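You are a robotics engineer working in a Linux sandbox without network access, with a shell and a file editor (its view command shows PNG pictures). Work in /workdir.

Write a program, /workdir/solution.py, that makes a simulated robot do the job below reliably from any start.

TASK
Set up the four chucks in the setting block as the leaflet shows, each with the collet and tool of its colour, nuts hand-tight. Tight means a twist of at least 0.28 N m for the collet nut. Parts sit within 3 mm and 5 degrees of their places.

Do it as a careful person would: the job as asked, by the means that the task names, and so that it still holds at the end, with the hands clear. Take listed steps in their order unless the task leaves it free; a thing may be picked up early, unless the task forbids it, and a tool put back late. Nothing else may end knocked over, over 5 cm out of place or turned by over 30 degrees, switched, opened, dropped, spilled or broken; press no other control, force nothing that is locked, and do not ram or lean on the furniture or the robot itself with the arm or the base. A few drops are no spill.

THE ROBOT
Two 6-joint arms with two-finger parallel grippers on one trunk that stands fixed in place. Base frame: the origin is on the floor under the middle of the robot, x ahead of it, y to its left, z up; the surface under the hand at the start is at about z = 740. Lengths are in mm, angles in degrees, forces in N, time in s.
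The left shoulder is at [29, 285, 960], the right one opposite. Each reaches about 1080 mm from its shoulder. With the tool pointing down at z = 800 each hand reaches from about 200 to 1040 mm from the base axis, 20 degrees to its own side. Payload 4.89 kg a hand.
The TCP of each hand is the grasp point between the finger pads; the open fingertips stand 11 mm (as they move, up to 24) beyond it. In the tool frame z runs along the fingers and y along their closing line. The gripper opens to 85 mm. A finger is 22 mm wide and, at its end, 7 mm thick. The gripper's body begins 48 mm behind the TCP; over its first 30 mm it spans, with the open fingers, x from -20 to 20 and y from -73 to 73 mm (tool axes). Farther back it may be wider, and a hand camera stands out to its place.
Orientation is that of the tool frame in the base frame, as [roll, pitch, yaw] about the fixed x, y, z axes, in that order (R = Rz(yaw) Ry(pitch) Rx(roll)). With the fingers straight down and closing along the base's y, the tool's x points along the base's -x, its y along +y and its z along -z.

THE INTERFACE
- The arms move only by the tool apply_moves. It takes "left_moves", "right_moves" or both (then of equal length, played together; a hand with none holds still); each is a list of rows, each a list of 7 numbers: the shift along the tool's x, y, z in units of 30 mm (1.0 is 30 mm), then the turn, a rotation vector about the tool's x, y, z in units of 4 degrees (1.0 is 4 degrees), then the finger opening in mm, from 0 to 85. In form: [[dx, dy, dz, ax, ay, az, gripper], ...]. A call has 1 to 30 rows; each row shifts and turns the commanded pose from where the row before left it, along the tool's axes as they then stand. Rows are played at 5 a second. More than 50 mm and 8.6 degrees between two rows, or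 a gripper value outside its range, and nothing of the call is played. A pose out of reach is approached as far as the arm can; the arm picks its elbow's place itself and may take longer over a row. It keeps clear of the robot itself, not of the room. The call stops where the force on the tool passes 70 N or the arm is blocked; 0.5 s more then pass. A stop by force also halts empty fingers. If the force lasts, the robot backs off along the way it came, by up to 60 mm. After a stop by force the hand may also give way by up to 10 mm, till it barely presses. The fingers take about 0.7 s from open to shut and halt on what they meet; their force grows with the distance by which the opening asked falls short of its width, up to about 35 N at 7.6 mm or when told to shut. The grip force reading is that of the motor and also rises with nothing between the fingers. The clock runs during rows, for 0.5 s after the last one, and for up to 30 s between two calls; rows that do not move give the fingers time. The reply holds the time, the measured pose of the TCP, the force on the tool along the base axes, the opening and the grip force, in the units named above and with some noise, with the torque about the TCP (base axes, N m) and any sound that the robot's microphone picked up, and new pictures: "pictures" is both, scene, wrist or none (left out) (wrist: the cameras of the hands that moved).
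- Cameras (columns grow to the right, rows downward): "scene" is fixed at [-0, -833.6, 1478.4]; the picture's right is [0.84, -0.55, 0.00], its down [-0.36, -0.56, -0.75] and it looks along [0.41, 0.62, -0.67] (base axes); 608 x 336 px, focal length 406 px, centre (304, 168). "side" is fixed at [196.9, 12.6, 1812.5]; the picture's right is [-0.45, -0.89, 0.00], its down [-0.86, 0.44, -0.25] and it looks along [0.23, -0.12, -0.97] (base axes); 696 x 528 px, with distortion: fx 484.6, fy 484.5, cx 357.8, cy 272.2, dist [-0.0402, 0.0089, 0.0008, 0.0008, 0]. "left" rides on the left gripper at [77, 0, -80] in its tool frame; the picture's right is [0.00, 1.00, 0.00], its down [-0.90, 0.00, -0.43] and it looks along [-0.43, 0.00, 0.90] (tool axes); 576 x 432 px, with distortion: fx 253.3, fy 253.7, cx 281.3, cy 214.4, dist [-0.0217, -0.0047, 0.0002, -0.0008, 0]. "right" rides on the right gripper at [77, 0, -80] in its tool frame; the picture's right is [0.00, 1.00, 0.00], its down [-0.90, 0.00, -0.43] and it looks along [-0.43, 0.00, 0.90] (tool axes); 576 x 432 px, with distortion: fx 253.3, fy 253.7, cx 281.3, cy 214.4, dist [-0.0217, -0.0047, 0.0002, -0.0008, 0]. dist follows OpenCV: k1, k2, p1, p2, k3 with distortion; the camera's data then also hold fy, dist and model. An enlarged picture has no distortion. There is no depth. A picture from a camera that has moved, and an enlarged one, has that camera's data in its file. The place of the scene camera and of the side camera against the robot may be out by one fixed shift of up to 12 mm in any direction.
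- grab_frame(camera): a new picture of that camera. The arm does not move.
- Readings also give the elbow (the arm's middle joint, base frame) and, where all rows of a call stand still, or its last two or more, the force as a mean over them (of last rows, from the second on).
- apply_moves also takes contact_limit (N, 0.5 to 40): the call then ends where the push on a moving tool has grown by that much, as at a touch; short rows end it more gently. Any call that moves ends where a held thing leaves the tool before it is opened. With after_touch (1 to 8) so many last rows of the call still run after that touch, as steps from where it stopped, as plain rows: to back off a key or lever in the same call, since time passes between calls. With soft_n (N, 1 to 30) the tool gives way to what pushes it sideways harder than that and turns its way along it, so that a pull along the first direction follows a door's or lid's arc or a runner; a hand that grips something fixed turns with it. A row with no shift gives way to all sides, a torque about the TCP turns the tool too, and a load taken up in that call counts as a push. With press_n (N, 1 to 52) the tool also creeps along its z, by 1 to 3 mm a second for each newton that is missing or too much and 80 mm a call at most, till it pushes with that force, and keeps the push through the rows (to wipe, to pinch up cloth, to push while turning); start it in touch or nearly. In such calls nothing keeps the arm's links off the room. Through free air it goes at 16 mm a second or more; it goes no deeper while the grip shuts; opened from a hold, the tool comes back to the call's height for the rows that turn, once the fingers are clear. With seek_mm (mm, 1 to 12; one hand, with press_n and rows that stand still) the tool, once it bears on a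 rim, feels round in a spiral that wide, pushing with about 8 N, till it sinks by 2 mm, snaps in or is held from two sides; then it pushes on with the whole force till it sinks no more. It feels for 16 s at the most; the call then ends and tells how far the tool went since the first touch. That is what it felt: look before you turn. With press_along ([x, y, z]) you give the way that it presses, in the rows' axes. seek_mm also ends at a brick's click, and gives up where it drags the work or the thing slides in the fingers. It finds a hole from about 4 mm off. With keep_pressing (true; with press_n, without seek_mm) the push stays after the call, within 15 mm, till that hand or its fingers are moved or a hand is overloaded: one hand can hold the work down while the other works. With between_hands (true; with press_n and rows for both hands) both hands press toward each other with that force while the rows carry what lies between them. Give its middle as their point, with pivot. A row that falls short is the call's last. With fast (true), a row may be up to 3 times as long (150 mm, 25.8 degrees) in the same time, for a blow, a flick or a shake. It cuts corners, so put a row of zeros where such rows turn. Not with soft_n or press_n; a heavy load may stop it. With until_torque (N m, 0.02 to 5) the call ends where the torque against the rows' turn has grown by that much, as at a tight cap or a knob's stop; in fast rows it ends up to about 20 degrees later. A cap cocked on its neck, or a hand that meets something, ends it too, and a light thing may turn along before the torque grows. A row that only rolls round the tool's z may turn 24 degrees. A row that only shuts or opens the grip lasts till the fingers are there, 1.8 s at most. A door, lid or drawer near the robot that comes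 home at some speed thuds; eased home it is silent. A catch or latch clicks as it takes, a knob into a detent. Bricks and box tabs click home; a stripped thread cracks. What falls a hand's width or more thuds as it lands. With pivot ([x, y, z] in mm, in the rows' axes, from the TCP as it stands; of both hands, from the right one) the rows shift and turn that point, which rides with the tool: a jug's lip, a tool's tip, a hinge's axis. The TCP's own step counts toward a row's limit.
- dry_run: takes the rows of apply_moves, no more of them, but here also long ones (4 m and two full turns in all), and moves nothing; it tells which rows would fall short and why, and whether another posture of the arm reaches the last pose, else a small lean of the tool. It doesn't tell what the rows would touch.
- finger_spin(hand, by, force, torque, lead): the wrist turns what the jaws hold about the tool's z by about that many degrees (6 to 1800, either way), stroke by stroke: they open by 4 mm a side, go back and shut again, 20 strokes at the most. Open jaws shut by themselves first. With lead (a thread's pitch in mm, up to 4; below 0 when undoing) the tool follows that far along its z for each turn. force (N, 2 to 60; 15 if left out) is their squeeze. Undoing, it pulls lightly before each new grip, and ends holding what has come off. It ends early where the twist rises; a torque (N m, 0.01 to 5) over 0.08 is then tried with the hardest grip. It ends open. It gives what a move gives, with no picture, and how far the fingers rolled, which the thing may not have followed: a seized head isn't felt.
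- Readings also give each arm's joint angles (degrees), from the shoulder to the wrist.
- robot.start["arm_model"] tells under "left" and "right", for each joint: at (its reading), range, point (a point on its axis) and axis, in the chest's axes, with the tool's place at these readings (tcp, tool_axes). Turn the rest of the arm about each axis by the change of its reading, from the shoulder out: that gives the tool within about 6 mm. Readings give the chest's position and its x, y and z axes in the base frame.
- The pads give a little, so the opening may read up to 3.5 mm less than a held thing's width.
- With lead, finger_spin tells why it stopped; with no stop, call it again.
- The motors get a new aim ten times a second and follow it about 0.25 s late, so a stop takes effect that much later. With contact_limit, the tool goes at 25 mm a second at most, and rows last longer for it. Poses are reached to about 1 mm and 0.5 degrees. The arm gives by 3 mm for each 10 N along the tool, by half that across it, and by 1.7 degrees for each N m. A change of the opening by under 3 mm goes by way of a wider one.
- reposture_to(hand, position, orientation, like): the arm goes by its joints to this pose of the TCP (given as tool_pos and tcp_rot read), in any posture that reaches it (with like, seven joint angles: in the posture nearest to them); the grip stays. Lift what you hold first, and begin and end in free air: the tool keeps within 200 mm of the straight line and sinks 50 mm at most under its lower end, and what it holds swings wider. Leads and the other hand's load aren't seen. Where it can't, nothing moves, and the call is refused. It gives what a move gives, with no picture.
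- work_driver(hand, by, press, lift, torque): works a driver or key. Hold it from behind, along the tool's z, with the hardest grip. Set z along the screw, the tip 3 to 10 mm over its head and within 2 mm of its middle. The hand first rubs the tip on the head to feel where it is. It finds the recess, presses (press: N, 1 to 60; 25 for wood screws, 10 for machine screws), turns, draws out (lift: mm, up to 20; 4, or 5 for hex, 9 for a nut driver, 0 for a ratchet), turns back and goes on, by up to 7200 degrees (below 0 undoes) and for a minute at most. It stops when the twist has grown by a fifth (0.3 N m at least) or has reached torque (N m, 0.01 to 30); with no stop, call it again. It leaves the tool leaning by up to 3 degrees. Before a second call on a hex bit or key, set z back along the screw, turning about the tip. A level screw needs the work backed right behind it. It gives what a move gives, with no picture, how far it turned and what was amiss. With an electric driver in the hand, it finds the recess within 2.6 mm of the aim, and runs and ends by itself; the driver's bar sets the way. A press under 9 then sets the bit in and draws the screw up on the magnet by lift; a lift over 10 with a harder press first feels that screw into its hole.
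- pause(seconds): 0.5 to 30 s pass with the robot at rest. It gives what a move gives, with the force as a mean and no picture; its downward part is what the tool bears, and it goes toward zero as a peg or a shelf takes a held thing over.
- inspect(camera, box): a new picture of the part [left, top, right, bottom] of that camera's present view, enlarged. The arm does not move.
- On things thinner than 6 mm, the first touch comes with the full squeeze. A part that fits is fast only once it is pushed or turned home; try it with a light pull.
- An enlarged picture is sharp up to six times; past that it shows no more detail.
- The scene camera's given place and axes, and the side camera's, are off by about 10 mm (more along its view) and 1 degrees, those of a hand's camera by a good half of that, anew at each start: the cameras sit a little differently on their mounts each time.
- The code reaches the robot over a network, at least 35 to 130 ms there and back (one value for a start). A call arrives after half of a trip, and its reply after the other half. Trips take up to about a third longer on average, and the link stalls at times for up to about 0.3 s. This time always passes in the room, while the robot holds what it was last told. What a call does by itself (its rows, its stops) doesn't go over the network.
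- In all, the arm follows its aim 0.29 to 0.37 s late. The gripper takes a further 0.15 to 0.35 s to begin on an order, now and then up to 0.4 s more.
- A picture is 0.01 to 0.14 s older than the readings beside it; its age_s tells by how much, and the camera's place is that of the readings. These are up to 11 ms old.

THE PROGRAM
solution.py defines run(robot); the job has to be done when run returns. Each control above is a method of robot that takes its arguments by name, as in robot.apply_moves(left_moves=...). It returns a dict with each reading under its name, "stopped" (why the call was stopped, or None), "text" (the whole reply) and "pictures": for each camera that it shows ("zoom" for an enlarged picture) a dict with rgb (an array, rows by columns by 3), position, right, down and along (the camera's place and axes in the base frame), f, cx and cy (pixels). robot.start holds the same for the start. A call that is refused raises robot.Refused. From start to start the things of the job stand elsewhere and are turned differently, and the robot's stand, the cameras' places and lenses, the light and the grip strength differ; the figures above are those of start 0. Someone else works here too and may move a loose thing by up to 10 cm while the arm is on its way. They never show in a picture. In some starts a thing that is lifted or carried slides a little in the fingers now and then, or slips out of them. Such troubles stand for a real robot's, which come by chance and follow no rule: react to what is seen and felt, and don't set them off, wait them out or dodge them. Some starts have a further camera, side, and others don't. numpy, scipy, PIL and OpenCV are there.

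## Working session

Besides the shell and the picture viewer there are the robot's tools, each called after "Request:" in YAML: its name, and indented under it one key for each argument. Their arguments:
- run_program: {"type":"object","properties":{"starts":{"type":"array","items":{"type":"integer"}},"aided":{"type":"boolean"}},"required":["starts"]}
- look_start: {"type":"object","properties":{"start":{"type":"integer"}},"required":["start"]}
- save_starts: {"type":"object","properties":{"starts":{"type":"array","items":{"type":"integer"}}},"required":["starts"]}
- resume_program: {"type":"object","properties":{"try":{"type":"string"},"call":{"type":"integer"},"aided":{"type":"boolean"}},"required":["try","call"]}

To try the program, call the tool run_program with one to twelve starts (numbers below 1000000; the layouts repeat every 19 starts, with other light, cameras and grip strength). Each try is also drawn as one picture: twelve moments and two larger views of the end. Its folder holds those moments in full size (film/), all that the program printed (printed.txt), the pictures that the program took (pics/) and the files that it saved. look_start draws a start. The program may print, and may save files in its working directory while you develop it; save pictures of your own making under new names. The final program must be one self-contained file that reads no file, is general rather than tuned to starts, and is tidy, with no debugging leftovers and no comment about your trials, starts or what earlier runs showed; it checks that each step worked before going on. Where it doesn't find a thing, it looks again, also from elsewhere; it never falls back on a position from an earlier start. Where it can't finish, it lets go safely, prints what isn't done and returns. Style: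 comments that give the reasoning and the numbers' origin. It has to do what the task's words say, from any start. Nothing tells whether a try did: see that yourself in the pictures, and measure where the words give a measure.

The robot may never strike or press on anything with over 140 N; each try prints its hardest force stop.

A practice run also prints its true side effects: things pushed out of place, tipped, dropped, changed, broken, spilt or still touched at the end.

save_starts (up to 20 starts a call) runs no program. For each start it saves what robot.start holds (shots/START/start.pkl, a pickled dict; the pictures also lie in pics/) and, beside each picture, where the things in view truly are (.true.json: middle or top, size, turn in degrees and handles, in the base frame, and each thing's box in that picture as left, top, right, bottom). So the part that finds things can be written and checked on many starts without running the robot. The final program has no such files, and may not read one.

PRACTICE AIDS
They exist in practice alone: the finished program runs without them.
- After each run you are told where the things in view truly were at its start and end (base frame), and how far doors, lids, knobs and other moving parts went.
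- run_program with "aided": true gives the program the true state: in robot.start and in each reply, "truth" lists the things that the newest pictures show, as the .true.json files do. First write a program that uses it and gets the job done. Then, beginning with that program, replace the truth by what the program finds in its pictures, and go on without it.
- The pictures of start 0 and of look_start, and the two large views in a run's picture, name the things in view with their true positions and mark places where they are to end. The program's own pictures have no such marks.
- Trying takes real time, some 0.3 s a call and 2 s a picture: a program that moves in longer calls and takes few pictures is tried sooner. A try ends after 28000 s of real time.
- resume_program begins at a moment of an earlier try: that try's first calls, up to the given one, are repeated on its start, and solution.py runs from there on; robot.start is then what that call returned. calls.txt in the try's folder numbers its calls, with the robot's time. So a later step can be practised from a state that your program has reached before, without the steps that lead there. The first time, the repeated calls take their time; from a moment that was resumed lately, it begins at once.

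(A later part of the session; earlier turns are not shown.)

```bash
cd /workdir && sed -n 1101,1640p solution.py
```

```text
    def opening(self):
        return float(self.read("opening"))

    @property
    def load(self):
        return Part(self.held.shape, self.pose @ self.held.pose)

    @property
    def body(self):
        """Points on the hand and on what it holds, in the tool frame."""
        points = hand_points(round(max(self.opening, self.grip)))
        return np.vstack([points, self.held.surface]) if self.held else points

    def rows(self, poses):
        rows, last = [], self.aim
        for pose in poses:
            step = last.inverse() @ pose
            rows.append(np.r_[step.p / 30, turn_vector(step.R) / 4, self.grip].round(5).tolist())
            last = pose
        return {f"{self.name}_moves": rows}

    def play(self, poses, **options):
        """Run through the poses, one a row; returns why the arm stopped early, or None."""
        for first in range(0, len(poses), 30):
            batch = poses[first:first + 30]
            self.reply = self.robot.apply_moves(**self.rows(batch), **options)
            way, pose = norm(batch[-1].p - self.aim.p), self.pose
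            self.aim = batch[-1]
            stopped = self.reply["stopped"]
            # In free air the arm can end a move 10 mm off, which the next move makes up for.
            allowed = 8 if norm(self.read("force")) > 10 else 20
            if not stopped and "press_n" not in options and norm(pose.p - self.aim.p) > allowed:
                stopped = "fell short"
            if "row's line" in (stopped or ""):
                self.aim, self.doubt = self.aim.at_height(pose.p[2]), max(self.doubt, 0.5)
            elif stopped or "press_n" in options:
                self.aim, self.doubt = pose, 4.0
            elif way > 30 and not options:
                # Rows add to the commanded pose, which each long move misses anew by about 0.9 mm
                # and 0.2 degrees. A far greater miss means that the robot has reset that pose.
                if norm(pose.p - self.aim.p) > 4 or norm(turn_vector(pose.R @ self.aim.R.T)) > 0.6:
                    self.doubt = 4.0
                gain = self.doubt / (self.doubt + 0.9 ** 2)
                self.doubt = self.doubt * (1 - gain) + 0.01
                self.aim = Pose(self.aim.p + gain * (pose.p - self.aim.p),
                                turn(gain * turn_vector(pose.R @ self.aim.R.T)) @ self.aim.R)
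            if self.held and ("left the tool" in (stopped or "") or self.opening < 2):
                lost, self.held = self.held, None
                raise Trouble(f"the {lost.shape.name} slipped out of the fingers")
            if stopped:
                return stopped
        return None

    def move(self, goal, mm=40.0, **options):
        return self.play(steps(self.aim, [goal], mm) + [goal], **options)

    def feel_to(self, z, limit, mm=5.0):
        """Go straight down until the tool reads this height; returns whether it touched first."""
        goal = self.aim.shifted(Z * (z - self.pose.p[2]))
        return bool(self.play(steps(self.aim, [goal], mm), contact_limit=limit))

    def settle(self, goal, within):
        """Bring the reading itself to the goal: short moves hardly change the arm's small miss."""
        for _ in range(4):
            pose = self.pose
            if norm((goal.p - pose.p) * (1, 1, 0.4)) < within and norm(turn_vector(goal.R @ pose.R.T)) < 0.6:
                return
            if self.move(Pose(self.aim.p + goal.p - pose.p, goal.R), mm=8):
                raise Trouble("the hand met something")

        self.grip = min(round(opening), 85)
        return self.play([self.aim] * 2)

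    def let_go(self, opening):
        self.held = None
        self.set_grip(opening)

    def rolled(self, degrees, step, sink=0.0):
        """Poses that turn the upright hand about its own axis, anticlockwise seen from above."""
        n = int(np.ceil(abs(degrees) / step)) or 1
        return [self.aim @ Pose(Z * sink * k / n, turn(Z * -degrees * k / n)) for k in range(1, n + 1)]

    def route(self, a, via, b):
        """Poses from a by way of a point to b, turning the way that the wrist's stop allows."""
        leans = lean_and_yaw(a.R)[0], lean_and_yaw(b.R)[0]
        yaws = self.linkage.yaw(a), self.linkage.yaw(b)
        twist = np.hypot(yaws[1] - yaws[0], norm(leans[1] - leans[0]))
        legs = norm(np.array([via - a.p, b.p - via])[:, :2]) + 1
        first, second = 1 + (legs * max(1 / 36, twist / 7.8 / legs.sum())).astype(int)
        points = np.vstack([np.linspace(a.p, via, first, endpoint=False), np.linspace(via, b.p, second + 1)])
        return [Pose(p, tool_axes(yaws[0] * (1 - t) + yaws[1] * t, leans[0] * (1 - t) + leans[1] * t))
                for p, t in zip(points, np.linspace(0, 1, len(points)))]

    def objection(self, poses):
        """Why the arm could not run through the poses; empty if it could."""
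        try:
            reply = self.robot.dry_run(**self.rows(poses[::-1 - len(poses) // 30][::-1]))
        except self.robot.Refused as refusal:
            return str(refusal)
        return "" if "every row is in reach" in reply else reply["text"]

    def view(self, box=None):
        if box is None:
            return View(self.robot.grab_frame(camera=self.name)["pictures"][self.name], self)
        return View(self.robot.inspect(camera=self.name, box=box)["pictures"]["zoom"], self)

    def close_view(self, points, margin):
        """An enlarged picture that takes in the points, with `margin` mm around them."""
        lens = self.robot.start["pictures"][self.name]
        size = np.array(lens["rgb"].shape[1::-1])
        q = (self.pose @ self.mount).inward(np.atleast_2d(points))
        depth = np.maximum(q[:, 2:], 30)
        pixels = q[:, :2] / depth * lens["f"] + (lens["cx"], lens["cy"])
        low = (pixels - margin * lens["f"] / depth).min(axis=0)
        high = (pixels + margin * lens["f"] / depth).max(axis=0)
        half = size / 2 * np.clip(((high - low) / size).max(), 1 / 6, 0.9)    # sharp up to six times
        middle = np.clip((low + high) / 2, half, size - half)
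        return self.view(np.r_[middle - half, middle + half].round().astype(int).tolist())


# ---------------------------------------------------------------- moving about and looking around

class Cell:
    """Both arms and all that is known of the bench."""

    def __init__(self, robot):
        self.arms = [Arm(robot, "right"), Arm(robot, "left")]
        self.block = self.terrain = None
        self.loose = []                         # parts seen on the bench
        self.stacks = [[] for _ in COLOURS]     # parts fitted in each socket, lowest first
        self.surveys = 0
        self.missing = []                       # shapes that the last survey did not find
        self.lookalikes = []                    # what proved to be no part when seen from near by
        self.misses = []                        # hand poses that did not get at their part

    def other(self, arm):
        return self.arms[arm is self.arms[0]]

    @property
    def fitted(self):
        return [part for stack in self.stacks for part in stack]

    @property
    def elsewhere(self):
        """A direction that changes with each survey, so that a retry is no mere repeat."""
        return heading(137 * self.surveys) * (self.surveys > 0)

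    def clearance(self, points, parts, most=30.0):
        low, high = points.min(axis=0) - 90 - most, points.max(axis=0) + 90 + most
        near = [part for part in parts if ((part.mark > low) & (part.mark < high)).all()]
        return min(most, self.terrain.gap(points).min(), *(part.gap(points, most).min() for part in near))

    def hand_clearance(self, hand, opening, parts):
        """A thin tool could pass between the hand's points, so its own are held against the hand as well."""
        gap = self.clearance(hand.outward(hand_points(opening)), parts)
        for part in parts:
            if gap > 1 and part.shape.kind == "tool" and norm(part.mark - hand.outward(Z * -80)) < 220:
                gap = min(gap, Boxes(hand, hand_boxes(opening)).gap(part.surface).min())
        return gap

    def skyline(self):
        if self.terrain:
            return self.terrain.skyline(self.fitted + self.loose)
        if not self.block:
            return lambda points: TABLE + 270       # nothing on the bench is taller than a leaflet
        # Unsurveyed, a standing chuck may be anywhere, and a leaflet anywhere behind the block.
        return lambda points: TABLE + np.clip(2.5 * (self.block.pose.inward(points)[:, 0] - 35), 120, 270)

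    def safe_heights(self, arm, poses):
        sky, body = self.skyline(), arm.body
        return np.array([pose.p[2] + 14 + (sky(pose.outward(body)) - pose.outward(body)[:, 2]).max()
                         for pose in poses])

    def paths(self, arm, goal, via=None):
        """Ways to a goal: by the given point, then straight, then bowed out from the arm's base."""
        middle = (arm.aim.p + goal.p) / 2
        bowed = middle + 120 * unit((middle - arm.linkage.points[0]) * (1, 1, 0))
        return (self.path(arm, point, goal) for point in (via, middle, bowed) if point is not None)

    def path(self, arm, via, goal):
        """Up, across and down, no higher than needed."""
        route = arm.route(arm.aim, via, goal)
        z = np.maximum(ndimage.maximum_filter1d(self.safe_heights(arm, route), 3),
                       [pose.p[2] for pose in route])
        z = np.minimum(np.maximum.accumulate(z), np.maximum.accumulate(z[::-1])[::-1])
        route = [pose.at_height(height) for pose, height in zip(route, z)]
        # The arm follows late and would cut the two corners, so it gets a row to catch up at each.
        corners = route[:1] * (z[0] > arm.aim.p[2] + 1).item(), route[-1:] * (z[-1] > goal.p[2] + 1).item()
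        return steps(arm.aim, corners[0] * 2 + route[1:] + corners[1] + [goal] * 2)

    def objection(self, arm, poses):
        """Why the arm should not run through the poses; empty if it may.

        The robot's own check leaves the two hands too little room for their cameras.
        """
        other = Boxes(self.other(arm).pose, hand_boxes(85))
        gaps = [other.gap(pose.outward(arm.body[::3])).min() for pose in [arm.aim] + poses]
        return "too near the other arm" if min(gaps) < min(gaps[0] - 1, 30) else arm.objection(poses)

    def travel(self, arm, goal, onward=(), via=None, insist=True):
        """Go to the goal if it, and the poses onward from there, are in reach; returns whether so.

        With `insist`, the other arm has to make way.
        """
        beyond = steps(goal, onward)
        for path in self.paths(arm, goal, via):
            objection = self.objection(arm, path + beyond)
            if insist and "other arm" in objection:
                self.park(self.other(arm))
                objection, insist = self.objection(arm, path + beyond), False
            if not objection:
                if arm.play(path):
                    raise Trouble(f"the {arm.name} arm was stopped on its way")
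                return True
        return False

    def reach_any(self, arm, goals, insist=True):
        """Go to the first of the goals that the arm can reach; returns whether there was one."""
        for goal in goals:
            if norm(goal.p - arm.aim.p) < 4 and norm(turn_vector(goal.R @ arm.aim.R.T)) < 1:
                return True
            if (arm.linkage.solve(goal) and self.safe_heights(arm, [goal])[0] <= goal.p[2]
                    and self.travel(arm, goal, insist=insist)):
                return True
        return False

    def park(self, arm):
        """Out to the arm's own side, above everything on the bench."""
        for path in self.paths(arm, Pose([400, arm.side * 600, 1120], DOWN)):
            if not self.objection(arm, path):
                arm.play(path)
                return

    def look_at(self, arm, target, distance, yaw, slope, off_axis=0.0):
        """Point the camera at the target, leaning toward or from the arm's base if reach demands."""
        pose = look_pose(target, distance, yaw, slope, off_axis)
        hinge = unit(np.cross(target - arm.linkage.points[0], Z))
        return self.reach_any(arm, (pose.turned(turn(hinge * lean), target)
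                                    for lean in (0, 10, -10, 20, -20, 30, -30)))

    def stand_by(self, arm):
        """Watch the block from aside. At 35 degrees to its row, no chuck hides the next."""
        target = self.block.pose.outward(Z * 70)
        stations = (470, 55, 33), (400, 55, 36), (560, 57, 33), (520, 62, 42), (560, 75, 45)
        return self.reach_any(arm, (look_pose(target, distance, -arm.side * yaw, slope)
                                    for distance, yaw, slope in stations), insist=False)

    def find_block(self):
        for arm in self.arms:
            self.park(self.other(arm))
            for x, y in product((620, 460, 820), (100, 380, -150)):
                target = np.array([x, arm.side * y, Block.TOP])
                # A hint from afar is followed by a look from near by; only the block matches over 0.68.
                for distance, enough in ((480, 0.45), (340, 0.68)):
                    if not self.look_at(arm, target, distance, 0, 82, 12):
                        break
                    score, pose = Block.spot(arm.view())
                    if score < enough:
                        break
                    target = pose.p
                else:
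                    self.block = Block(pose)
                    return
        raise Trouble("the setting block is nowhere to be seen")

    def block_views(self, arm):
        """Views of the block from all round, which tell a camera's shift from its turn."""
        views, middle = [], self.block.pose.outward(Y * arm.side * Block.PITCH)
        for distance, yaw, slope in ((300, 90, 70), (240, 45, 55), (300, 0, 85), (200, 0, 62),
                                     (240, -45, 55), (300, -90, 70)):
            if self.look_at(arm, middle, distance, yaw * arm.side, slope):
                views.append(arm.close_view([middle - Y * 40, middle + Y * 40], 38))
        if self.stand_by(arm):
            views.append(arm.close_view([self.block.socket(0), self.block.socket(3)], 30))
        return views

    def bench_views(self, arm):
        """Overlapping views of the arm's half of the bench, enlarged about twice to show collars."""
        stations = ((-190, 80, 0, 87), (-190, 250, 0, 87), (-190, 420, 0, 87), (40, 180, 0, 62), (40, 400, 0, 62),
                    (20, 420, 90, 87), (20, 250, 90, 87), (20, 80, 90, 87))
        if self.missing:        # an upended collet shows its colour only from the side
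            stations += (-170, 100, 45, 52), (-170, 350, 45, 52), (-170, 380, -45, 52), (-170, 130, -45, 52)
        views = []
        for x, y, yaw, slope in stations:
            target = self.block.pose.outward([x, arm.side * y, TABLE - Block.TOP]) + 35 * self.elsewhere
            if self.look_at(arm, target, 400, yaw * arm.side, slope, 13):
                views += [arm.view([left, 10, left + 336, 262]) for left in (10, 220)]
        return views

    def get_bearings(self):
        """Find the block, calibrate both cameras on it and take stock of the parts."""
        self.block = self.terrain = None
        self.find_block()
        bench, block = [], []
        for arm in self.arms:
            bench += self.bench_views(arm)
            block += self.block_views(arm)
        if len(block) < 8 or calibrate(self.block, block) < 0.6:
            raise Trouble("the views of the block do not agree")
        ground = self.block.pose.outward(level_grid((-260, -450), (0, 450), 15, TABLE - Block.TOP))
        for arm in self.arms:
            arm.wood = wood_hue([view for view in bench if view.arm is arm], ground.reshape(-1, 3))
        self.take_stock(bench)

    def survey(self):
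        views = []
        self.surveys += 1
        for arm in sorted(self.arms, key=lambda arm: arm.aim.p[2]):
            self.rise(arm)
            views += self.bench_views(arm)
            self.stand_by(arm)
        self.take_stock(views)

    def rise(self, arm):
        """Lift the empty hand clear of everything; its next move opens it wide, to free the view."""
        rise = self.safe_heights(arm, [arm.aim])[0] - arm.aim.p[2]
        if arm.grip < 85:       # it may be round a part that is not on record, so it backs off gently
            clear = arm.aim.shifted(Z * 36)
            arm.play(steps(arm.aim, [clear], mm=12) + steps(clear, [arm.aim.shifted(Z * max(rise, 70))], mm=25))
        elif rise > 0:
            arm.move(arm.aim.shifted(Z * rise), mm=25)
        arm.grip = 85

    def on_bench(self, points):
        x, y, _ = self.block.pose.inward(points).T
        return (abs(x) < 310) & (abs(y) < 640)

    def take_stock(self, views):
        """Find every part that is not fitted yet, and map what else stands about."""
        wanted = CHUCKS + COLLETS + TOOLS + [NUT] * 4
        for part in self.fitted:
            wanted.remove(part.shape)
        former, self.loose = self.loose, []
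        around = [view.behind(self.fitted + [self.block]) for view in views]
        # Parts on the bench score 0.45 and more, nuts 0.7.
        finds = best_first((score - 0.2 * (shape is NUT), Part(shape, pose)) for shape in dict.fromkeys(wanted)
                           for score, pose in search(shape, around, self.on_bench))
        for score, part in finds:
            if (score > 0.42 and part.shape in wanted and not self.doubts(part)
                    and not any(part.lies_in(thing) for thing in self.screens(part))):
                wanted.remove(part.shape)
                self.loose.append(part)
        self.terrain, self.missing = Terrain(self.block, views, self.loose + self.fitted), []
        # Weak finds and the places where the parts were last are worth a closer look.
        hints = finds + [(0.45, part) for part in former]
        for shape in wanted:
            if self.hunt(shape, views, [hint for hint in hints if hint[1].shape is shape]):
                self.terrain = Terrain(self.block, views, self.loose + self.fitted)
            else:
                self.missing.append(shape)

    def doubts(self, part):
        """How often a near look has not borne out such a part at this place."""
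        return sum(other.shape is part.shape and part.lies_in(other) for other in self.lookalikes)

    def hunt(self, shape, views, hints):
        """Look for a part that was not plain to see: it may lean, or lie on, in or behind something."""
        views = [view.behind(self.loose + self.fitted) for view in views]
        # Whatever shows on something taller than the racks is a picture in a leaflet.
        sky = self.terrain.skyline([])
        marks = sightings(shape, views, lambda points: self.on_bench(points) & (sky(points) < TABLE + 150)
                          & (self.block.gap(points) > 2))[:4 if shape.colour else 10]
        marks += [self.block.socket(k) + Z * (shape.seat + shape.mark_height + 5)
                  for k, stack in enumerate(self.stacks) if len(stack) == KINDS.index(shape.kind)]
        finds = [orient(shape, mark, near) for mark in marks if (near := nearest_views(views, mark, 3))]
        finds = [(score, Part(shape, pose)) for score, pose in finds] + hints
        taken, tried = self.loose + [self.block], []
        for _, guess in best_first((score - 0.15 * self.doubts(part), part) for score, part in finds if score > 0.25):
            if len(tried) < 4 and not any(guess.lies_in(thing) for thing in taken + tried):
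                part = copy(guess)
                if self.examine(part) and not any(part.lies_in(thing) for thing in taken):
                    self.loose.append(part)
                    return True
                tried.append(guess)
                self.lookalikes.append(guess)
        return False

    def screens(self, part):
        return [self.block] + [other for other in self.loose + self.fitted if other is not part]

    def examine(self, part):
        """Settle a part's pose from three near views; returns whether it is that part at all."""
        shape, views = part.shape, []
        extent = max(shape.mark_height, shape.length - shape.mark_height, shape.radius)
        arms = sorted(self.arms, key=lambda arm: norm(part.mark - arm.linkage.points[0]))
        for arm, yaw in product(arms, (-70, 0, 70, 125, -125)):
            if len(views) < 3 and any(self.look_at(arm, part.mark, distance, yaw * arm.side, 60)
                                      for distance in (250, 340)):
                views.append(arm.close_view(part.mark, extent + 18).behind(self.screens(part)))
        if not views:
            return False
        pose, _ = refine(shape, part.pose, views, (4, 3, 2, 1, 1))
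        score, pose = best_first([(likeness(shape, pose, views) + 0.02, pose), orient(shape, part.mark, views)])[0]
        part.pose, share = refine(shape, right_way_round(shape, pose, views), views, (1, 1))
        return share > 0.5 and score > 0.4 and part.bottom > TABLE - 6


# ---------------------------------------------------------------- choosing a grip

# How far above its seat a part may be let go, because its bore guides it the rest of the way.
FREE_FALL = {"chuck": 0, "collet": 12, "nut": 0, "tool": 18}
TRUNK = Boxes(Pose(), [((-150, -420, 0), (150, 420, 930))])     # what the robot keeps its arms off


def grip_on(part, R, opening, floor):
    """The part's pose in a hand with the axes R that gives the pads most of its hold, or None.

    The part's axis lies in the pads' plane, so what is left to choose is how far it passes beside
    the pads' middle and how deep it reaches in. Also returns the length that is gripped.
    """
    shape, (low, high) = part.shape, part.shape.hold
    axis = unit(part.pose.axis @ R * (1, 0, 1)) + (1e-6, 0, 1e-6)
    across, tip = np.cross(Y, axis), fingertip(shape.width)
    aside, deep = (a.ravel() for a in np.meshgrid(np.arange(-14, 14.1, 0.5), np.arange(low - 14, high + 14)))
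    foot = Z * (tip - 9) + aside[:, None] * across - deep[:, None] * axis
    # Where the axis enters and leaves the pad, if it should lie 1.5 mm to either side.
    lines = foot[:, None, ::2] + np.outer((-1.5, 1.5), across[::2])
    ends = np.stack([(edge - lines) / axis[::2] for edge in ((-11, tip - 37), (11, tip))])
    enter, leave = ends.min(axis=0).max(axis=(1, 2)), ends.max(axis=0).min(axis=(1, 2))
    gripped = np.minimum(leave, high) - np.maximum(enter, low)
    # The pads stay 1.2 mm over the floor, and off a chuck's ring, which is wider than its nose.
    lowest = min((hand_points(round(width)) @ R[2]).min() for width in (opening, shape.width))
    fine = (part.pose.p[2] - foot @ R[2] + lowest > floor + 1.2) & (gripped > 5)
    if shape.kind == "chuck":
        fine &= enter > low + 11 * abs(axis[0] * axis[2])
    if not fine.any():
        return None
    best = np.where(fine, gripped - 0.15 * abs(aside) - 0.2 * np.maximum(low - enter, 0), -99).argmax()
    return Pose(foot[best], np.array([unit(across), Y, unit(axis)]).T), gripped[best] / (high - low)


def approaches(part):
    """Tool axes whose closing line is square to the part's axis."""
    axis = part.pose.axis
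    if part.on_end:
        upright = swing(Z, axis * np.sign(axis[2]))
        leans = (0, 15, -15, 30, -30, 45, -45) if axis[2] > 0 else (30, -30, 42, -42, 55, -55, 65, -65)
        return [upright @ tool_axes(yaw) @ turn(Y * lean) for yaw in range(0, 360, 15) for lean in leans]
    return [turn(axis * roll) @ tool_axes(bearing(axis) + flip) @ turn(Y * lean) for roll, flip, lean
            in product((0, 12, -12, 25, -25, 40, -40), (0, 180), range(-60, 61, 10))]


def sagged(held, R, tilt):
    """A held part's pose in a hand with the axes R, once it has swung down to at most this tilt."""
    up = unit(R[2] * (1, 0, 1))
    way = unit(np.cross(held.pose.axis, up))
    return held.pose.turned(turn(way * max(angle(held.pose.axis, up) - tilt, 0)), held.handle)


def lean_cost(R):
    lean = angle(R[:, 2], -Z)
    return lean / 50 + (lean / 42) ** 2


def crowding(gap):
    """The cost of passing this near to something; under 1 mm is out of the question."""
    return 12 * np.exp(-gap / 4) if gap > 1 else np.inf


class Plan:
    """A way to get at a part: the arm, its pose and its opening.

    For a proper grip it also holds the part's pose in the hand, and else the shifts to go through.
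    """

    def __init__(self, arm, take, opening, grip=None, shifts=None):
        self.arm, self.take, self.opening, self.grip, self.shifts = arm, take, opening, grip, shifts


class Planner:
    """Finds the cheapest ways to bring one part to any of some goal poses."""

    def __init__(self, cell, part, goals, ignored=None):
        self.cell, self.part, self.shape, self.goals = cell, part, part.shape, goals
        self.others = [thing for thing in cell.loose + cell.fitted if thing not in (part, ignored)]
        self.put_costs = {}

    def posture_cost(self, arm, pose):
        solved = arm.linkage.solve(pose)
        if not solved or not arm.linkage.solve(pose.at_height(max(pose.p[2] + 90, 960))):
            return np.inf
        joints, points = solved
        # The forearm and the wrist's housings stay within 65 mm of the lines between the joints.
        joins = [*points[2:5], points[5] - 100 * pose.axis, points[5] - 50 * pose.axis]
        links = np.vstack([np.linspace(a, b, 2 + int(norm(b - a) / 40)) for a, b in zip(joins, joins[1:])])
        room = min(self.cell.clearance(links, self.others, 100), *TRUNK.gap(links), *links[:, 2] - TABLE) - 65
        # The arm folds onto itself at an elbow angle of 158 degrees, and its wrist locks near 0 and 180.
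        strain = 6 * ramp(joints[2], 145, 160) + 2 * ramp(joints[2], 50, 20) + 6 * ramp(abs(joints[4] - 90), 55, 80)
        # The other arm's shoulder sweeps a circle of 200 mm and cannot make way.
        strain += 10 * ramp(norm((links - self.cell.other(arm).linkage.points[0])[:, :2]).min(), 340, 220)
        return strain + crowding(room / 2) + abs(joints[0]) / 50 + abs(joints[5]) / 150

    def releases(self, grip):
        """Hand poses for the goals as (cost, pose), each raised as far as the fingers need."""
        opening = round(self.shape.width + 8)
        for goal in self.goals:
            pose = goal @ grip.inverse()
            if angle(pose.axis, -Z) > 92:
                continue
            below = [part for part in self.cell.fitted if norm((part.pose.p - goal.p)[:2]) < 10]
            shut = pose.outward(hand_points(opening - 8))
            sunk = TABLE - pose.outward(hand_points(opening))[:, 2].min()
            for rise in range(0, FREE_FALL[self.shape.kind] + 1, 2):
                if rise > sunk and all(part.gap(shut + Z * rise).min() > 1 for part in below):
                    pose = pose.shifted(Z * rise)
                    gap = self.cell.hand_clearance(pose, opening, [p for p in self.others if p not in below])
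                    yield crowding(gap) + lean_cost(pose.R) + rise / (10 if below else 4), pose
                    break

    def puts(self, arm, grip, R, most):
        """The best poses for letting go as (cost, pose), for a hand that now has the axes R."""
        sight, best = heading(arm.side * 55), []

        def bother(pose):
            # The other hand's camera sees a slide in the grip best when it looks along the closing line.
            hidden = 1 - abs(pose.R[:, 1] @ sight) + 3 * max(-pose.axis @ sight, 0)
            return hidden + abs(wrap(lean_and_yaw(pose.R)[1] - lean_and_yaw(R)[1])) / 180

        for cost, pose in cheapest((cost + bother(pose), pose) for cost, pose in self.releases(grip)):
            if len(best) < most or cost < best[-1][0]:
                best = cheapest(best + [(cost + self.posture_cost(arm, pose), pose)])[:most]
        return best

    def place_cost(self, hand, opening):
        """The cost of a hand's pose at the part. Each miss there calls for another pose and more room."""
        misses = [miss for miss in self.cell.misses if norm(miss.p - hand.p) < 60]
        if any(norm(turn_vector(miss.R.T @ hand.R)) + norm(miss.p - hand.p) < 20 for miss in misses):
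            return np.inf
        return crowding(self.cell.hand_clearance(hand, opening, self.others) - 1.5 * len(misses)) + lean_cost(hand.R)

    def takings(self, floor):
        """Hand poses on the part that keep the fingers over the floor, as (cost, pose, opening, grip)."""
        for R, spare in product(approaches(self.part), (14, 7)):
            opening = round(self.shape.width + spare)
            found = grip_on(self.part, R, opening, floor)
            if found:
                grip, gripped = found
                pose = Pose(self.part.pose.p - R @ grip.p, R)
                if self.part.gap(pose.outward(hand_points(opening))).min() > 0.5:
```

```bash
cd /workdir && sed -n 1641,1960p solution.py
```

```text
                    yield self.place_cost(pose, opening) + 3 * (1 - gripped) + (spare < 10), pose, opening, grip

    def put_cost(self, arm, grip, R):
        key = (arm, *(grip.p / 3).round(), *grip.axis.round(1))
        if key not in self.put_costs:
            self.put_costs[key] = min((cost for cost, _ in self.puts(arm, grip, R, 1)), default=np.inf)
        return self.put_costs[key]

    def plans_for(self, arm, takings):
        """The arm's three best plans. They differ, so that what rules out one may spare the next."""
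        best = []
        for cost, take, opening, grip in takings:
            # A chuck's 4.2 N may swivel it in the pads until it hangs about 35 degrees off the vertical.
            grips = grip, sagged(Part(self.shape, grip), take.R, 35 if self.shape.kind == "chuck" else 180)
            alike = [option for option in best if norm(turn_vector(option[1].take.R.T @ take.R)) < 25]
            bound = min((rival for rival, _ in alike + best[2:]), default=np.inf)
            least = np.mean([min(lean_cost(goal.R @ each.R.T) for goal in self.goals[:2]) for each in grips])
            if cost + least < bound:
                cost += self.posture_cost(arm, take)
            if cost + least < bound:
                low, high = sorted(self.put_cost(arm, each, take.R) for each in grips)
                cost += (low + min(high, low + 20)) / 2
                if cost < bound:
                    best = [option for option in best if option not in alike]
                    best = cheapest(best + [(cost, Plan(arm, take, opening, grip))])[:3]
        return best

    def plans(self):
        """Up to three plans for each arm, best first. A part on a fixture needs a shallower grip."""
        for floor in (self.part.bottom - 1, *(self.part.handle[2] + rise for rise in (-9, -5, -2))):
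            takings = cheapest(self.takings(max(floor, TABLE)))
            plans = cheapest(plan for arm in self.cell.arms for plan in self.plans_for(arm, takings))
            if plans:
                break
        return [plan for _, plan in plans]

    # Where no proper grip fits, the following bring a part into the open first.
    # Each gives (cost, hand pose, opening, shifts).

    def stations(self):
        """Places along the part's axis, each with the greatest radius that a finger meets there."""
        shape = self.shape
        return [(z, shape.radius_at(z + np.arange(-11, 12)).max())
                for z in (shape.mark_height, *np.linspace(6, shape.length - 6, 2 + int(shape.length / 25)))]

    def room(self, way, fingers=np.zeros((0, 3))):
        """The worth of a shift of the part and the fingers: a short, clear way to an open place."""
        surface, drop = self.part.surface[::3], Z * (self.part.bottom - TABLE)
        points = np.vstack([surface + Z * 5, fingers])
        on_way = sum(self.cell.clearance(points + way * share, self.others, 8) for share in (0.1, 0.3, 0.5, 0.75))
        edge = (surface + way)[:, 0].min() - self.cell.terrain.front
        return 3 * on_way + self.cell.clearance(points + way - drop, self.others, 50) + min(edge, 70) - norm(way) / 8

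    def pinches(self):
        """Any grips that would do for dragging the part.

        They may lie off-centre, so that one finger slips in close by the part and draws it along.
        """
        shape, pose, found = self.shape, self.part.pose, []
        places = [(z, bearing(pose.axis), 2 * radius) for z, radius in self.stations()]
        if self.part.on_end:
            places = [(shape.length / 2, yaw, 2 * shape.radius) for yaw in range(0, 180, 20)]
        elif shape.length < 60:     # end to end
            places.append((shape.length / 2, bearing(pose.axis) + 90, shape.length + 3))
        floor = max(self.part.bottom, TABLE) + 1.5
        jaws = (7, 0), (24, 0), (24, 8), (24, -8), (24, 11), (24, -11)      # spare opening and offset
        for (z, yaw, width), flip, roll, lean, (spare, off) in product(
                places, (0, 180), range(-21, 22, 7), (0, 20, -20), jaws):
            R, opening = tool_axes(yaw + flip) @ turn(X * roll) @ turn(Y * lean), round(width + spare)
            hand = Pose(pose.outward(Z * z) + R @ (0, off, 4 - fingertip(width)), R)
            lowest = min(hand.outward(hand_points(round(each)))[:, 2].min() for each in (width, opening))
            hand = hand.shifted(Z * max(floor - lowest, 0))
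            if lowest > floor - 3 and self.part.gap(hand.outward(hand_points(opening))).min() > 0:
                found.append((self.place_cost(hand, opening) + crowding(spare / 2 + 2 - abs(off)) / 2, hand, opening))
        ways = [length * way for length in (45, 80, 130) for way in heading(np.arange(0, 360, 15))]
        for cost, hand, opening in cheapest(found)[:12]:
            fingers = hand.outward(hand_points(opening))[::3]
            way = max(ways, key=lambda way: self.room(way, fingers))
            yield cost, hand, opening, [Z * 4, way + Z * 4, way + Z * (TABLE - self.part.bottom)]

    def tippings(self):
        """Grips on an upended chuck's stud, to lead it over in an arc about its nose."""
        tilts = np.radians([15, 30, 45, 60])
        for yaw, side in product(range(0, 360, 30), (1, -1)):
            hand, way = Pose(self.part.pose.p + Z * (fingertip(11) - 9), tool_axes(yaw)), side * heading(yaw)
            arc = np.outer(110 * np.sin(tilts) + 15 * (1 - np.cos(tilts)), way)
            arc += np.outer(15 * np.sin(tilts) - 110 * (1 - np.cos(tilts)), Z)
            end = hand.shifted(arc[-1] - Z * 35)
            if end.p[0] > self.cell.terrain.front + 60:
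                yield self.place_cost(hand, 25) + self.place_cost(end, 50), hand, 25, [*arc, end.p - hand.p]

    def rolls(self):
        """Poses of the shut fingertips on top of a lying part, to roll it like a pencil.

        The place of touch runs back across the tips (22 by 15 mm) by as much as the part goes forward.
        Leaning by much over 20 degrees, they would only slide off.
        """
        pose = self.part.pose
        way = max(heading(bearing(pose.axis) + np.array([90, -90])),
                  key=lambda way: self.cell.terrain.gap(self.part.surface + 15 * way).mean())
        spans = (1, -1), (0.5, -1), (0, -1), (1, 0), (-0.5, -1.15)      # from where to where on the tips
        for (z, radius), yaw, lean, (first, last) in product(self.stations(), range(0, 360, 45), (0, 8, 15, 22), spans):
            tilt, half = np.cross(Z, way) * lean, 5.5 if yaw % 180 == 90 else 8.5
            R, ahead = tool_axes(bearing(way) + yaw, tilt), turn(tilt) @ way
            hand = Pose(pose.outward(Z * z) - R[:, 2] * (radius + fingertip(1)) - first * half * ahead, R)
            run = (first - last) * half
            end = hand.shifted(run * (way + ahead))
            if abs(pose.axis[2]) < 0.4 and end.outward(hand_points(1))[:, 2].min() > TABLE + 1:
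                cost = self.place_cost(hand, 1) + self.place_cost(end, 1) - (run + self.shape.radius_at(z)) / 2
                yield cost, hand, 1, [end.p - hand.p]

    def slides(self):
        """Poses of the shut fingertips on top of a part, to slide it like a coin; a lying one lengthwise."""
        part, pose, found = self.part, self.part.pose, []
        # Places to touch, with z along the surface's normal and x the way in which the hand may lean.
        if part.on_end:
            ways = heading(np.arange(0, 360, 15))
            top = np.r_[part.mark[:2], part.surface[:, 2].max()]
            places = [Pose(top, turn(Z * yaw)) for yaw in range(0, 180, 15)]
        else:
            ways = heading(bearing(pose.axis) + np.array([0, 180]))
            places = [Pose(pose.outward(Z * z), turn(Z * bearing(pose.axis)) @ turn(X * roll))
                      @ Pose(Z * self.shape.radius_at(z)) for z, _ in self.stations() for roll in range(-22, 23, 11)]
        # The tips' face or an edge holds, a corner does not. Past 30 degrees, a finger's back would touch.
        for place, yaw, lean, off in product(places, range(0, 360, 90), range(-45, 46, 15), (0, 0.6, -0.6)):
            if abs(lean) <= 30 or yaw % 180 == 0:
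                R = tool_axes(yaw, Y * lean)
                edge = np.sign(R[2, :2].round(2))
                hand = place @ Pose(R @ np.r_[np.where(edge, edge, off) * (11, 7.5), -fingertip(1)], R)
                found.append((self.place_cost(hand, 1) + angle(place.axis, Z) / 10 + 5 * abs(off), hand))
        ways = best_first((max(self.room(way * length) for length in (60, 130, 220)), way) for way in ways)
        for (cost, hand), (worth, way), run in product(cheapest(found)[:20], ways[:len(ways) // 2], (35, 70)):
            yield cost + self.place_cost(hand.shifted(run * way), 1) - (worth + run) / 10, hand, 1, [run * way]

    def makeshifts(self, ways):
        return [plan for _, plan in cheapest(
            (cost + self.posture_cost(arm, hand), Plan(arm, hand, opening, shifts=shifts))
            for cost, hand, opening, shifts in cheapest(ways)[:40] for arm in self.cell.arms)[:6]]


# ---------------------------------------------------------------- the job

class Job(Cell):
    """The leaflet's steps: chucks, collets, nuts, tools, and then the nuts made tight."""

    TRIES = 12
    NUT_TRAVEL = 5.4        # from resting on the thread to tight: 3.6 turns of 1.5 mm
    THREAD_PITCH = 1.5

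    def __init__(self, robot):
        super().__init__(robot)
        self.tight = [False] * len(COLOURS)
        self.nudged = []        # where parts lay that had to be brought into the open

    def seat(self, k, shape):
        return Pose(self.block.socket(k) + Z * shape.seat)

    def seat_goals(self, k, shape):
        return [Pose(self.seat(k, shape).p, turn(Z * yaw)) for yaw in range(0, 360, 15)]

    def mouth(self, k):
        """The height of what stands highest in a socket."""
        return max([Block.TOP + Block.KEY] + [part.surface[:, 2].max() for part in self.stacks[k]])

    # ------------------------------------------------------------ taking a part

    def approach(self, part, plans):
        """Bring a hand over the part by the first plan in reach, and fit the plan to a look from there."""
        for plan in plans:
            arm = plan.arm
            self.stand_by(self.other(arm))
            # Seen from straight above, a tool's head hides its collar.
            aside = ((plan.take @ arm.mount).p - part.mark) * (1, 1, 0)
            look = plan.take.shifted(unit(aside) * max(55 - norm(aside), 0) * (part.shape.kind == "tool"))
            above = max(*self.safe_heights(arm, [plan.take, look]), plan.take.p[2] + 40)
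            if self.travel(arm, look.at_height(above), onward=[plan.take, plan.take.shifted(part.lift)]):
                break
        else:
            return None
        # Someone may have moved the part meanwhile. If it is hidden from here, the fingers will tell.
        views = [arm.close_view(part.surface, 12).behind(self.screens(part))]
        if views[0].sees(part.surface[abs(part.shape.surface[:, 2] - part.shape.mark_height) < 6]).mean() < 0.3:
            return plan
        pose, share = refine(part.shape, part.pose, views, (4, 3, 2, 1, 1), lift=0.3, tip=0.3)
        if share < 0.4:
            self.lookalikes.append(part)
            raise Trouble(f"the {part.shape.name} is no longer where it was")
        plan.take = pose @ part.pose.inverse() @ plan.take
        part.pose = right_way_round(NUT, pose, views) if part.shape is NUT and part.standing else pose
        return plan if part.pose is pose else None

    def reach_down(self, part, plan):
        arm, take = plan.arm, plan.take
        arm.grip = plan.opening
        arm.play(steps(arm.aim, [take.at_height(arm.aim.p[2])] * 4))
        self.misses.append(take)        # until the fingers are there
        # In a tight place, the fingers are lined up once more just before they pass the part's top.
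        if self.hand_clearance(take, plan.opening, self.screens(part)[1:]) < 5 or plan.opening < part.shape.width + 10:
            if not arm.feel_to(take.p[2] + part.surface[:, 2].max() + 3 - take.outward(arm.body)[:, 2].min(), limit=5):
                arm.settle(take.at_height(arm.pose.p[2]), within=0.8)
        if arm.feel_to(take.p[2] + 2, limit=5) and arm.pose.p[2] > take.p[2] + 5:
            raise Trouble(f"something is in the way of the {part.shape.name}")
        arm.settle(take.at_height(arm.pose.p[2]), within=1.2)
        arm.feel_to(take.p[2], limit=4, mm=1.5)

    def close_on(self, part, plan):
        arm = plan.arm
        self.reach_down(part, plan)
        stopped = arm.set_grip(0)
        if stopped or not (-3.5 < arm.opening - part.shape.width < 2.5 if plan.grip else arm.opening > 1):
            arm.let_go(plan.opening)
            raise Trouble(f"the fingers did not close on the {part.shape.name}")
        self.misses = [miss for miss in self.misses if norm(miss.p - plan.take.p) > 60]

    def drag(self, part):
        """Pull a part into the open by any place that the fingers get at; returns whether there is one."""
        planner = Planner(self, part, [])
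        upended = part.shape.kind == "chuck" and part.pose.axis[2] < -0.9
        plan = self.approach(part, planner.makeshifts(planner.tippings() if upended else planner.pinches()))
        if plan:
            arm = plan.arm
            self.close_on(part, plan)
            *way, end = (arm.aim.shifted(shift) for shift in plan.shifts)
            arm.play(steps(arm.aim, way, mm=5), contact_limit=15)
            arm.feel_to(end.p[2], limit=5, mm=3)
            arm.let_go(arm.opening + 10)
        return bool(plan)

    def rub(self, part, ways):
        """Move a part by the fingertips' friction, in one of these ways; returns whether any fits."""
        planner = Planner(self, part, [])
        plan = self.approach(part, planner.makeshifts(ways(planner)))
        if plan:
            arm = plan.arm
            self.reach_down(part, plan)
            self.misses.pop()
            shift = plan.shifts[0]
            way = steps(arm.aim, [arm.aim.shifted(shift)], mm=max(2.5, norm(shift) / 18))
            # The part may rock under the fingers, so the push gets 1.6 s to build up.
            arm.play([arm.aim] * 8 + way + way[-1:] * 3, press_n=4)
        return bool(plan)

    def nudge(self, part):
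        """Drag, roll or slide a part; each time that it has not budged, the next of these comes first."""
        means = [lambda: self.drag(part), lambda: self.rub(part, Planner.rolls), lambda: self.rub(part, Planner.slides)]
        first = sum(norm(part.mark - mark) < 5 for mark in self.nudged) % len(means)
        self.nudged.append(part.mark)
        return any(move() for move in means[first:] + means[:first])

    def take(self, part, plan):
        arm, shape, misses = plan.arm, part.shape, self.misses + [plan.take]
        self.close_on(part, plan)
        # The pads centre the part between them and leave it otherwise as it stood.
        seen = arm.pose.inverse() @ part.pose
        grip = Pose(seen.p * (1, 0, 1), swing(plan.grip.axis, seen.axis * (1, 0, 1)) @ plan.grip.R)
        arm.held = Part(shape, sagged(Part(shape, grip), plan.take.R, 55) if part.swings else grip)
        self.loose.remove(part)
        if arm.play(steps(arm.aim, [arm.aim.shifted(part.lift)], mm=8)):
            self.misses = misses
            arm.feel_to(plan.take.p[2], limit=6)
            arm.let_go(plan.opening)
            raise Trouble(f"the {shape.name} cannot be lifted in this grip")
        if part.swings:
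            self.check_grip(arm, [arm.close_view(arm.load.surface, 25)])

    def check_grip(self, arm, views):
        """Measure how the part lies in the fingers: it can slide and swivel in the pads' plane."""
        load, shape, hand = arm.load, arm.held.shape, arm.pose

        def slid(x):
            return load.pose.turned(turn(hand.R[:, :2] @ x[3:]), load.handle).shifted(hand.R @ x[:3])

        def fitted(x):
            pose, share = fit_edges(shape.outline, slid, (6, 0.7, 6, 1, 15), views, (5, 3, 2, 1, 1), x)
            return share + likeness(shape, pose, views), pose

        starts = [np.r_[-slide * hand.R[2] * (1, 0, 1), 0, swivel]
                  for swivel, slide in product(range(-48, 49, 6), (0, 5, 10, 15))]
        starts = best_first((likeness(shape, slid(x), views), x) for x in starts)[:4]
        score, pose = best_first(fitted(x) for x in [np.zeros(5)] + [x for _, x in starts])[0]
        if score < 0.7:
            raise Trouble(f"the {shape.name} cannot be made out in the fingers")
        arm.held.pose = hand.inverse() @ pose

    @property
    def open_bench(self):
        """The bench nearer than the block and midway between the arms, where both move freely."""
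        return self.block.pose.outward(X * -150) * (1, 0, 1) + 90 * self.elsewhere

    def free_spot(self, near):
        """A roomy place on the bench, not far from the given one."""
        spots = self.block.pose.outward(level_grid((-230, -420), (-80, 421), 15, 6 + TABLE - Block.TOP))
        spots = spots.reshape(-1, 3)
        room = np.min([self.terrain.gap(spots)] + [norm((spots[:, None] - part.surface[::3])[..., :2]).min(axis=1)
                                                   for part in self.loose], axis=0)
        return spots[np.argmax(np.minimum(room, 85) - norm(spots - near) / 10)]

    def bench_goals(self, shape, near):
        """Sets of poses for leaving a part on the bench, best first. Long parts are better laid down."""
        spot = self.free_spot(near)
        # An upended part that is set down 20 degrees past its balance sinks onto its side.
        balance = 180 - np.degrees(np.arctan2(shape.r[-3:].max(), shape.length / 2))
        # The hand will have to lean over a lying part's head, so that must not point at the block.
        lying, toppling = ([shape.resting(spot, side * tilt, yaw + 90 * side).shifted(Z)
                            for yaw in range(0, 181, 30) for side in (1, -1)]
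                           for tilt in (shape.lying[0], balance - 20))
        standing, upended = ([shape.resting(spot, tilt, yaw).shifted(Z) for yaw in range(0, 360, 30)]
                             for tilt in (0, 180))
        return [standing, lying, toppling, upended] if shape.length < 60 else [lying, standing]

    def put_down(self, arm):
        """Leave what the hand holds on a free spot of the bench."""
        shape = arm.held.shape
        for near in (self.open_bench, arm.pose.p):
            for goals in self.bench_goals(shape, near):
                for _, put in Planner(self, arm.load, goals).puts(arm, arm.held.pose, arm.pose.R, 3):
                    if self.travel(arm, put.shifted(Z * 30), onward=[put]):
                        arm.feel_to(put.p[2] - 3, limit=6 if shape.kind == "chuck" else 3, mm=3)
                        arm.let_go(arm.opening + 10)
                        return
```

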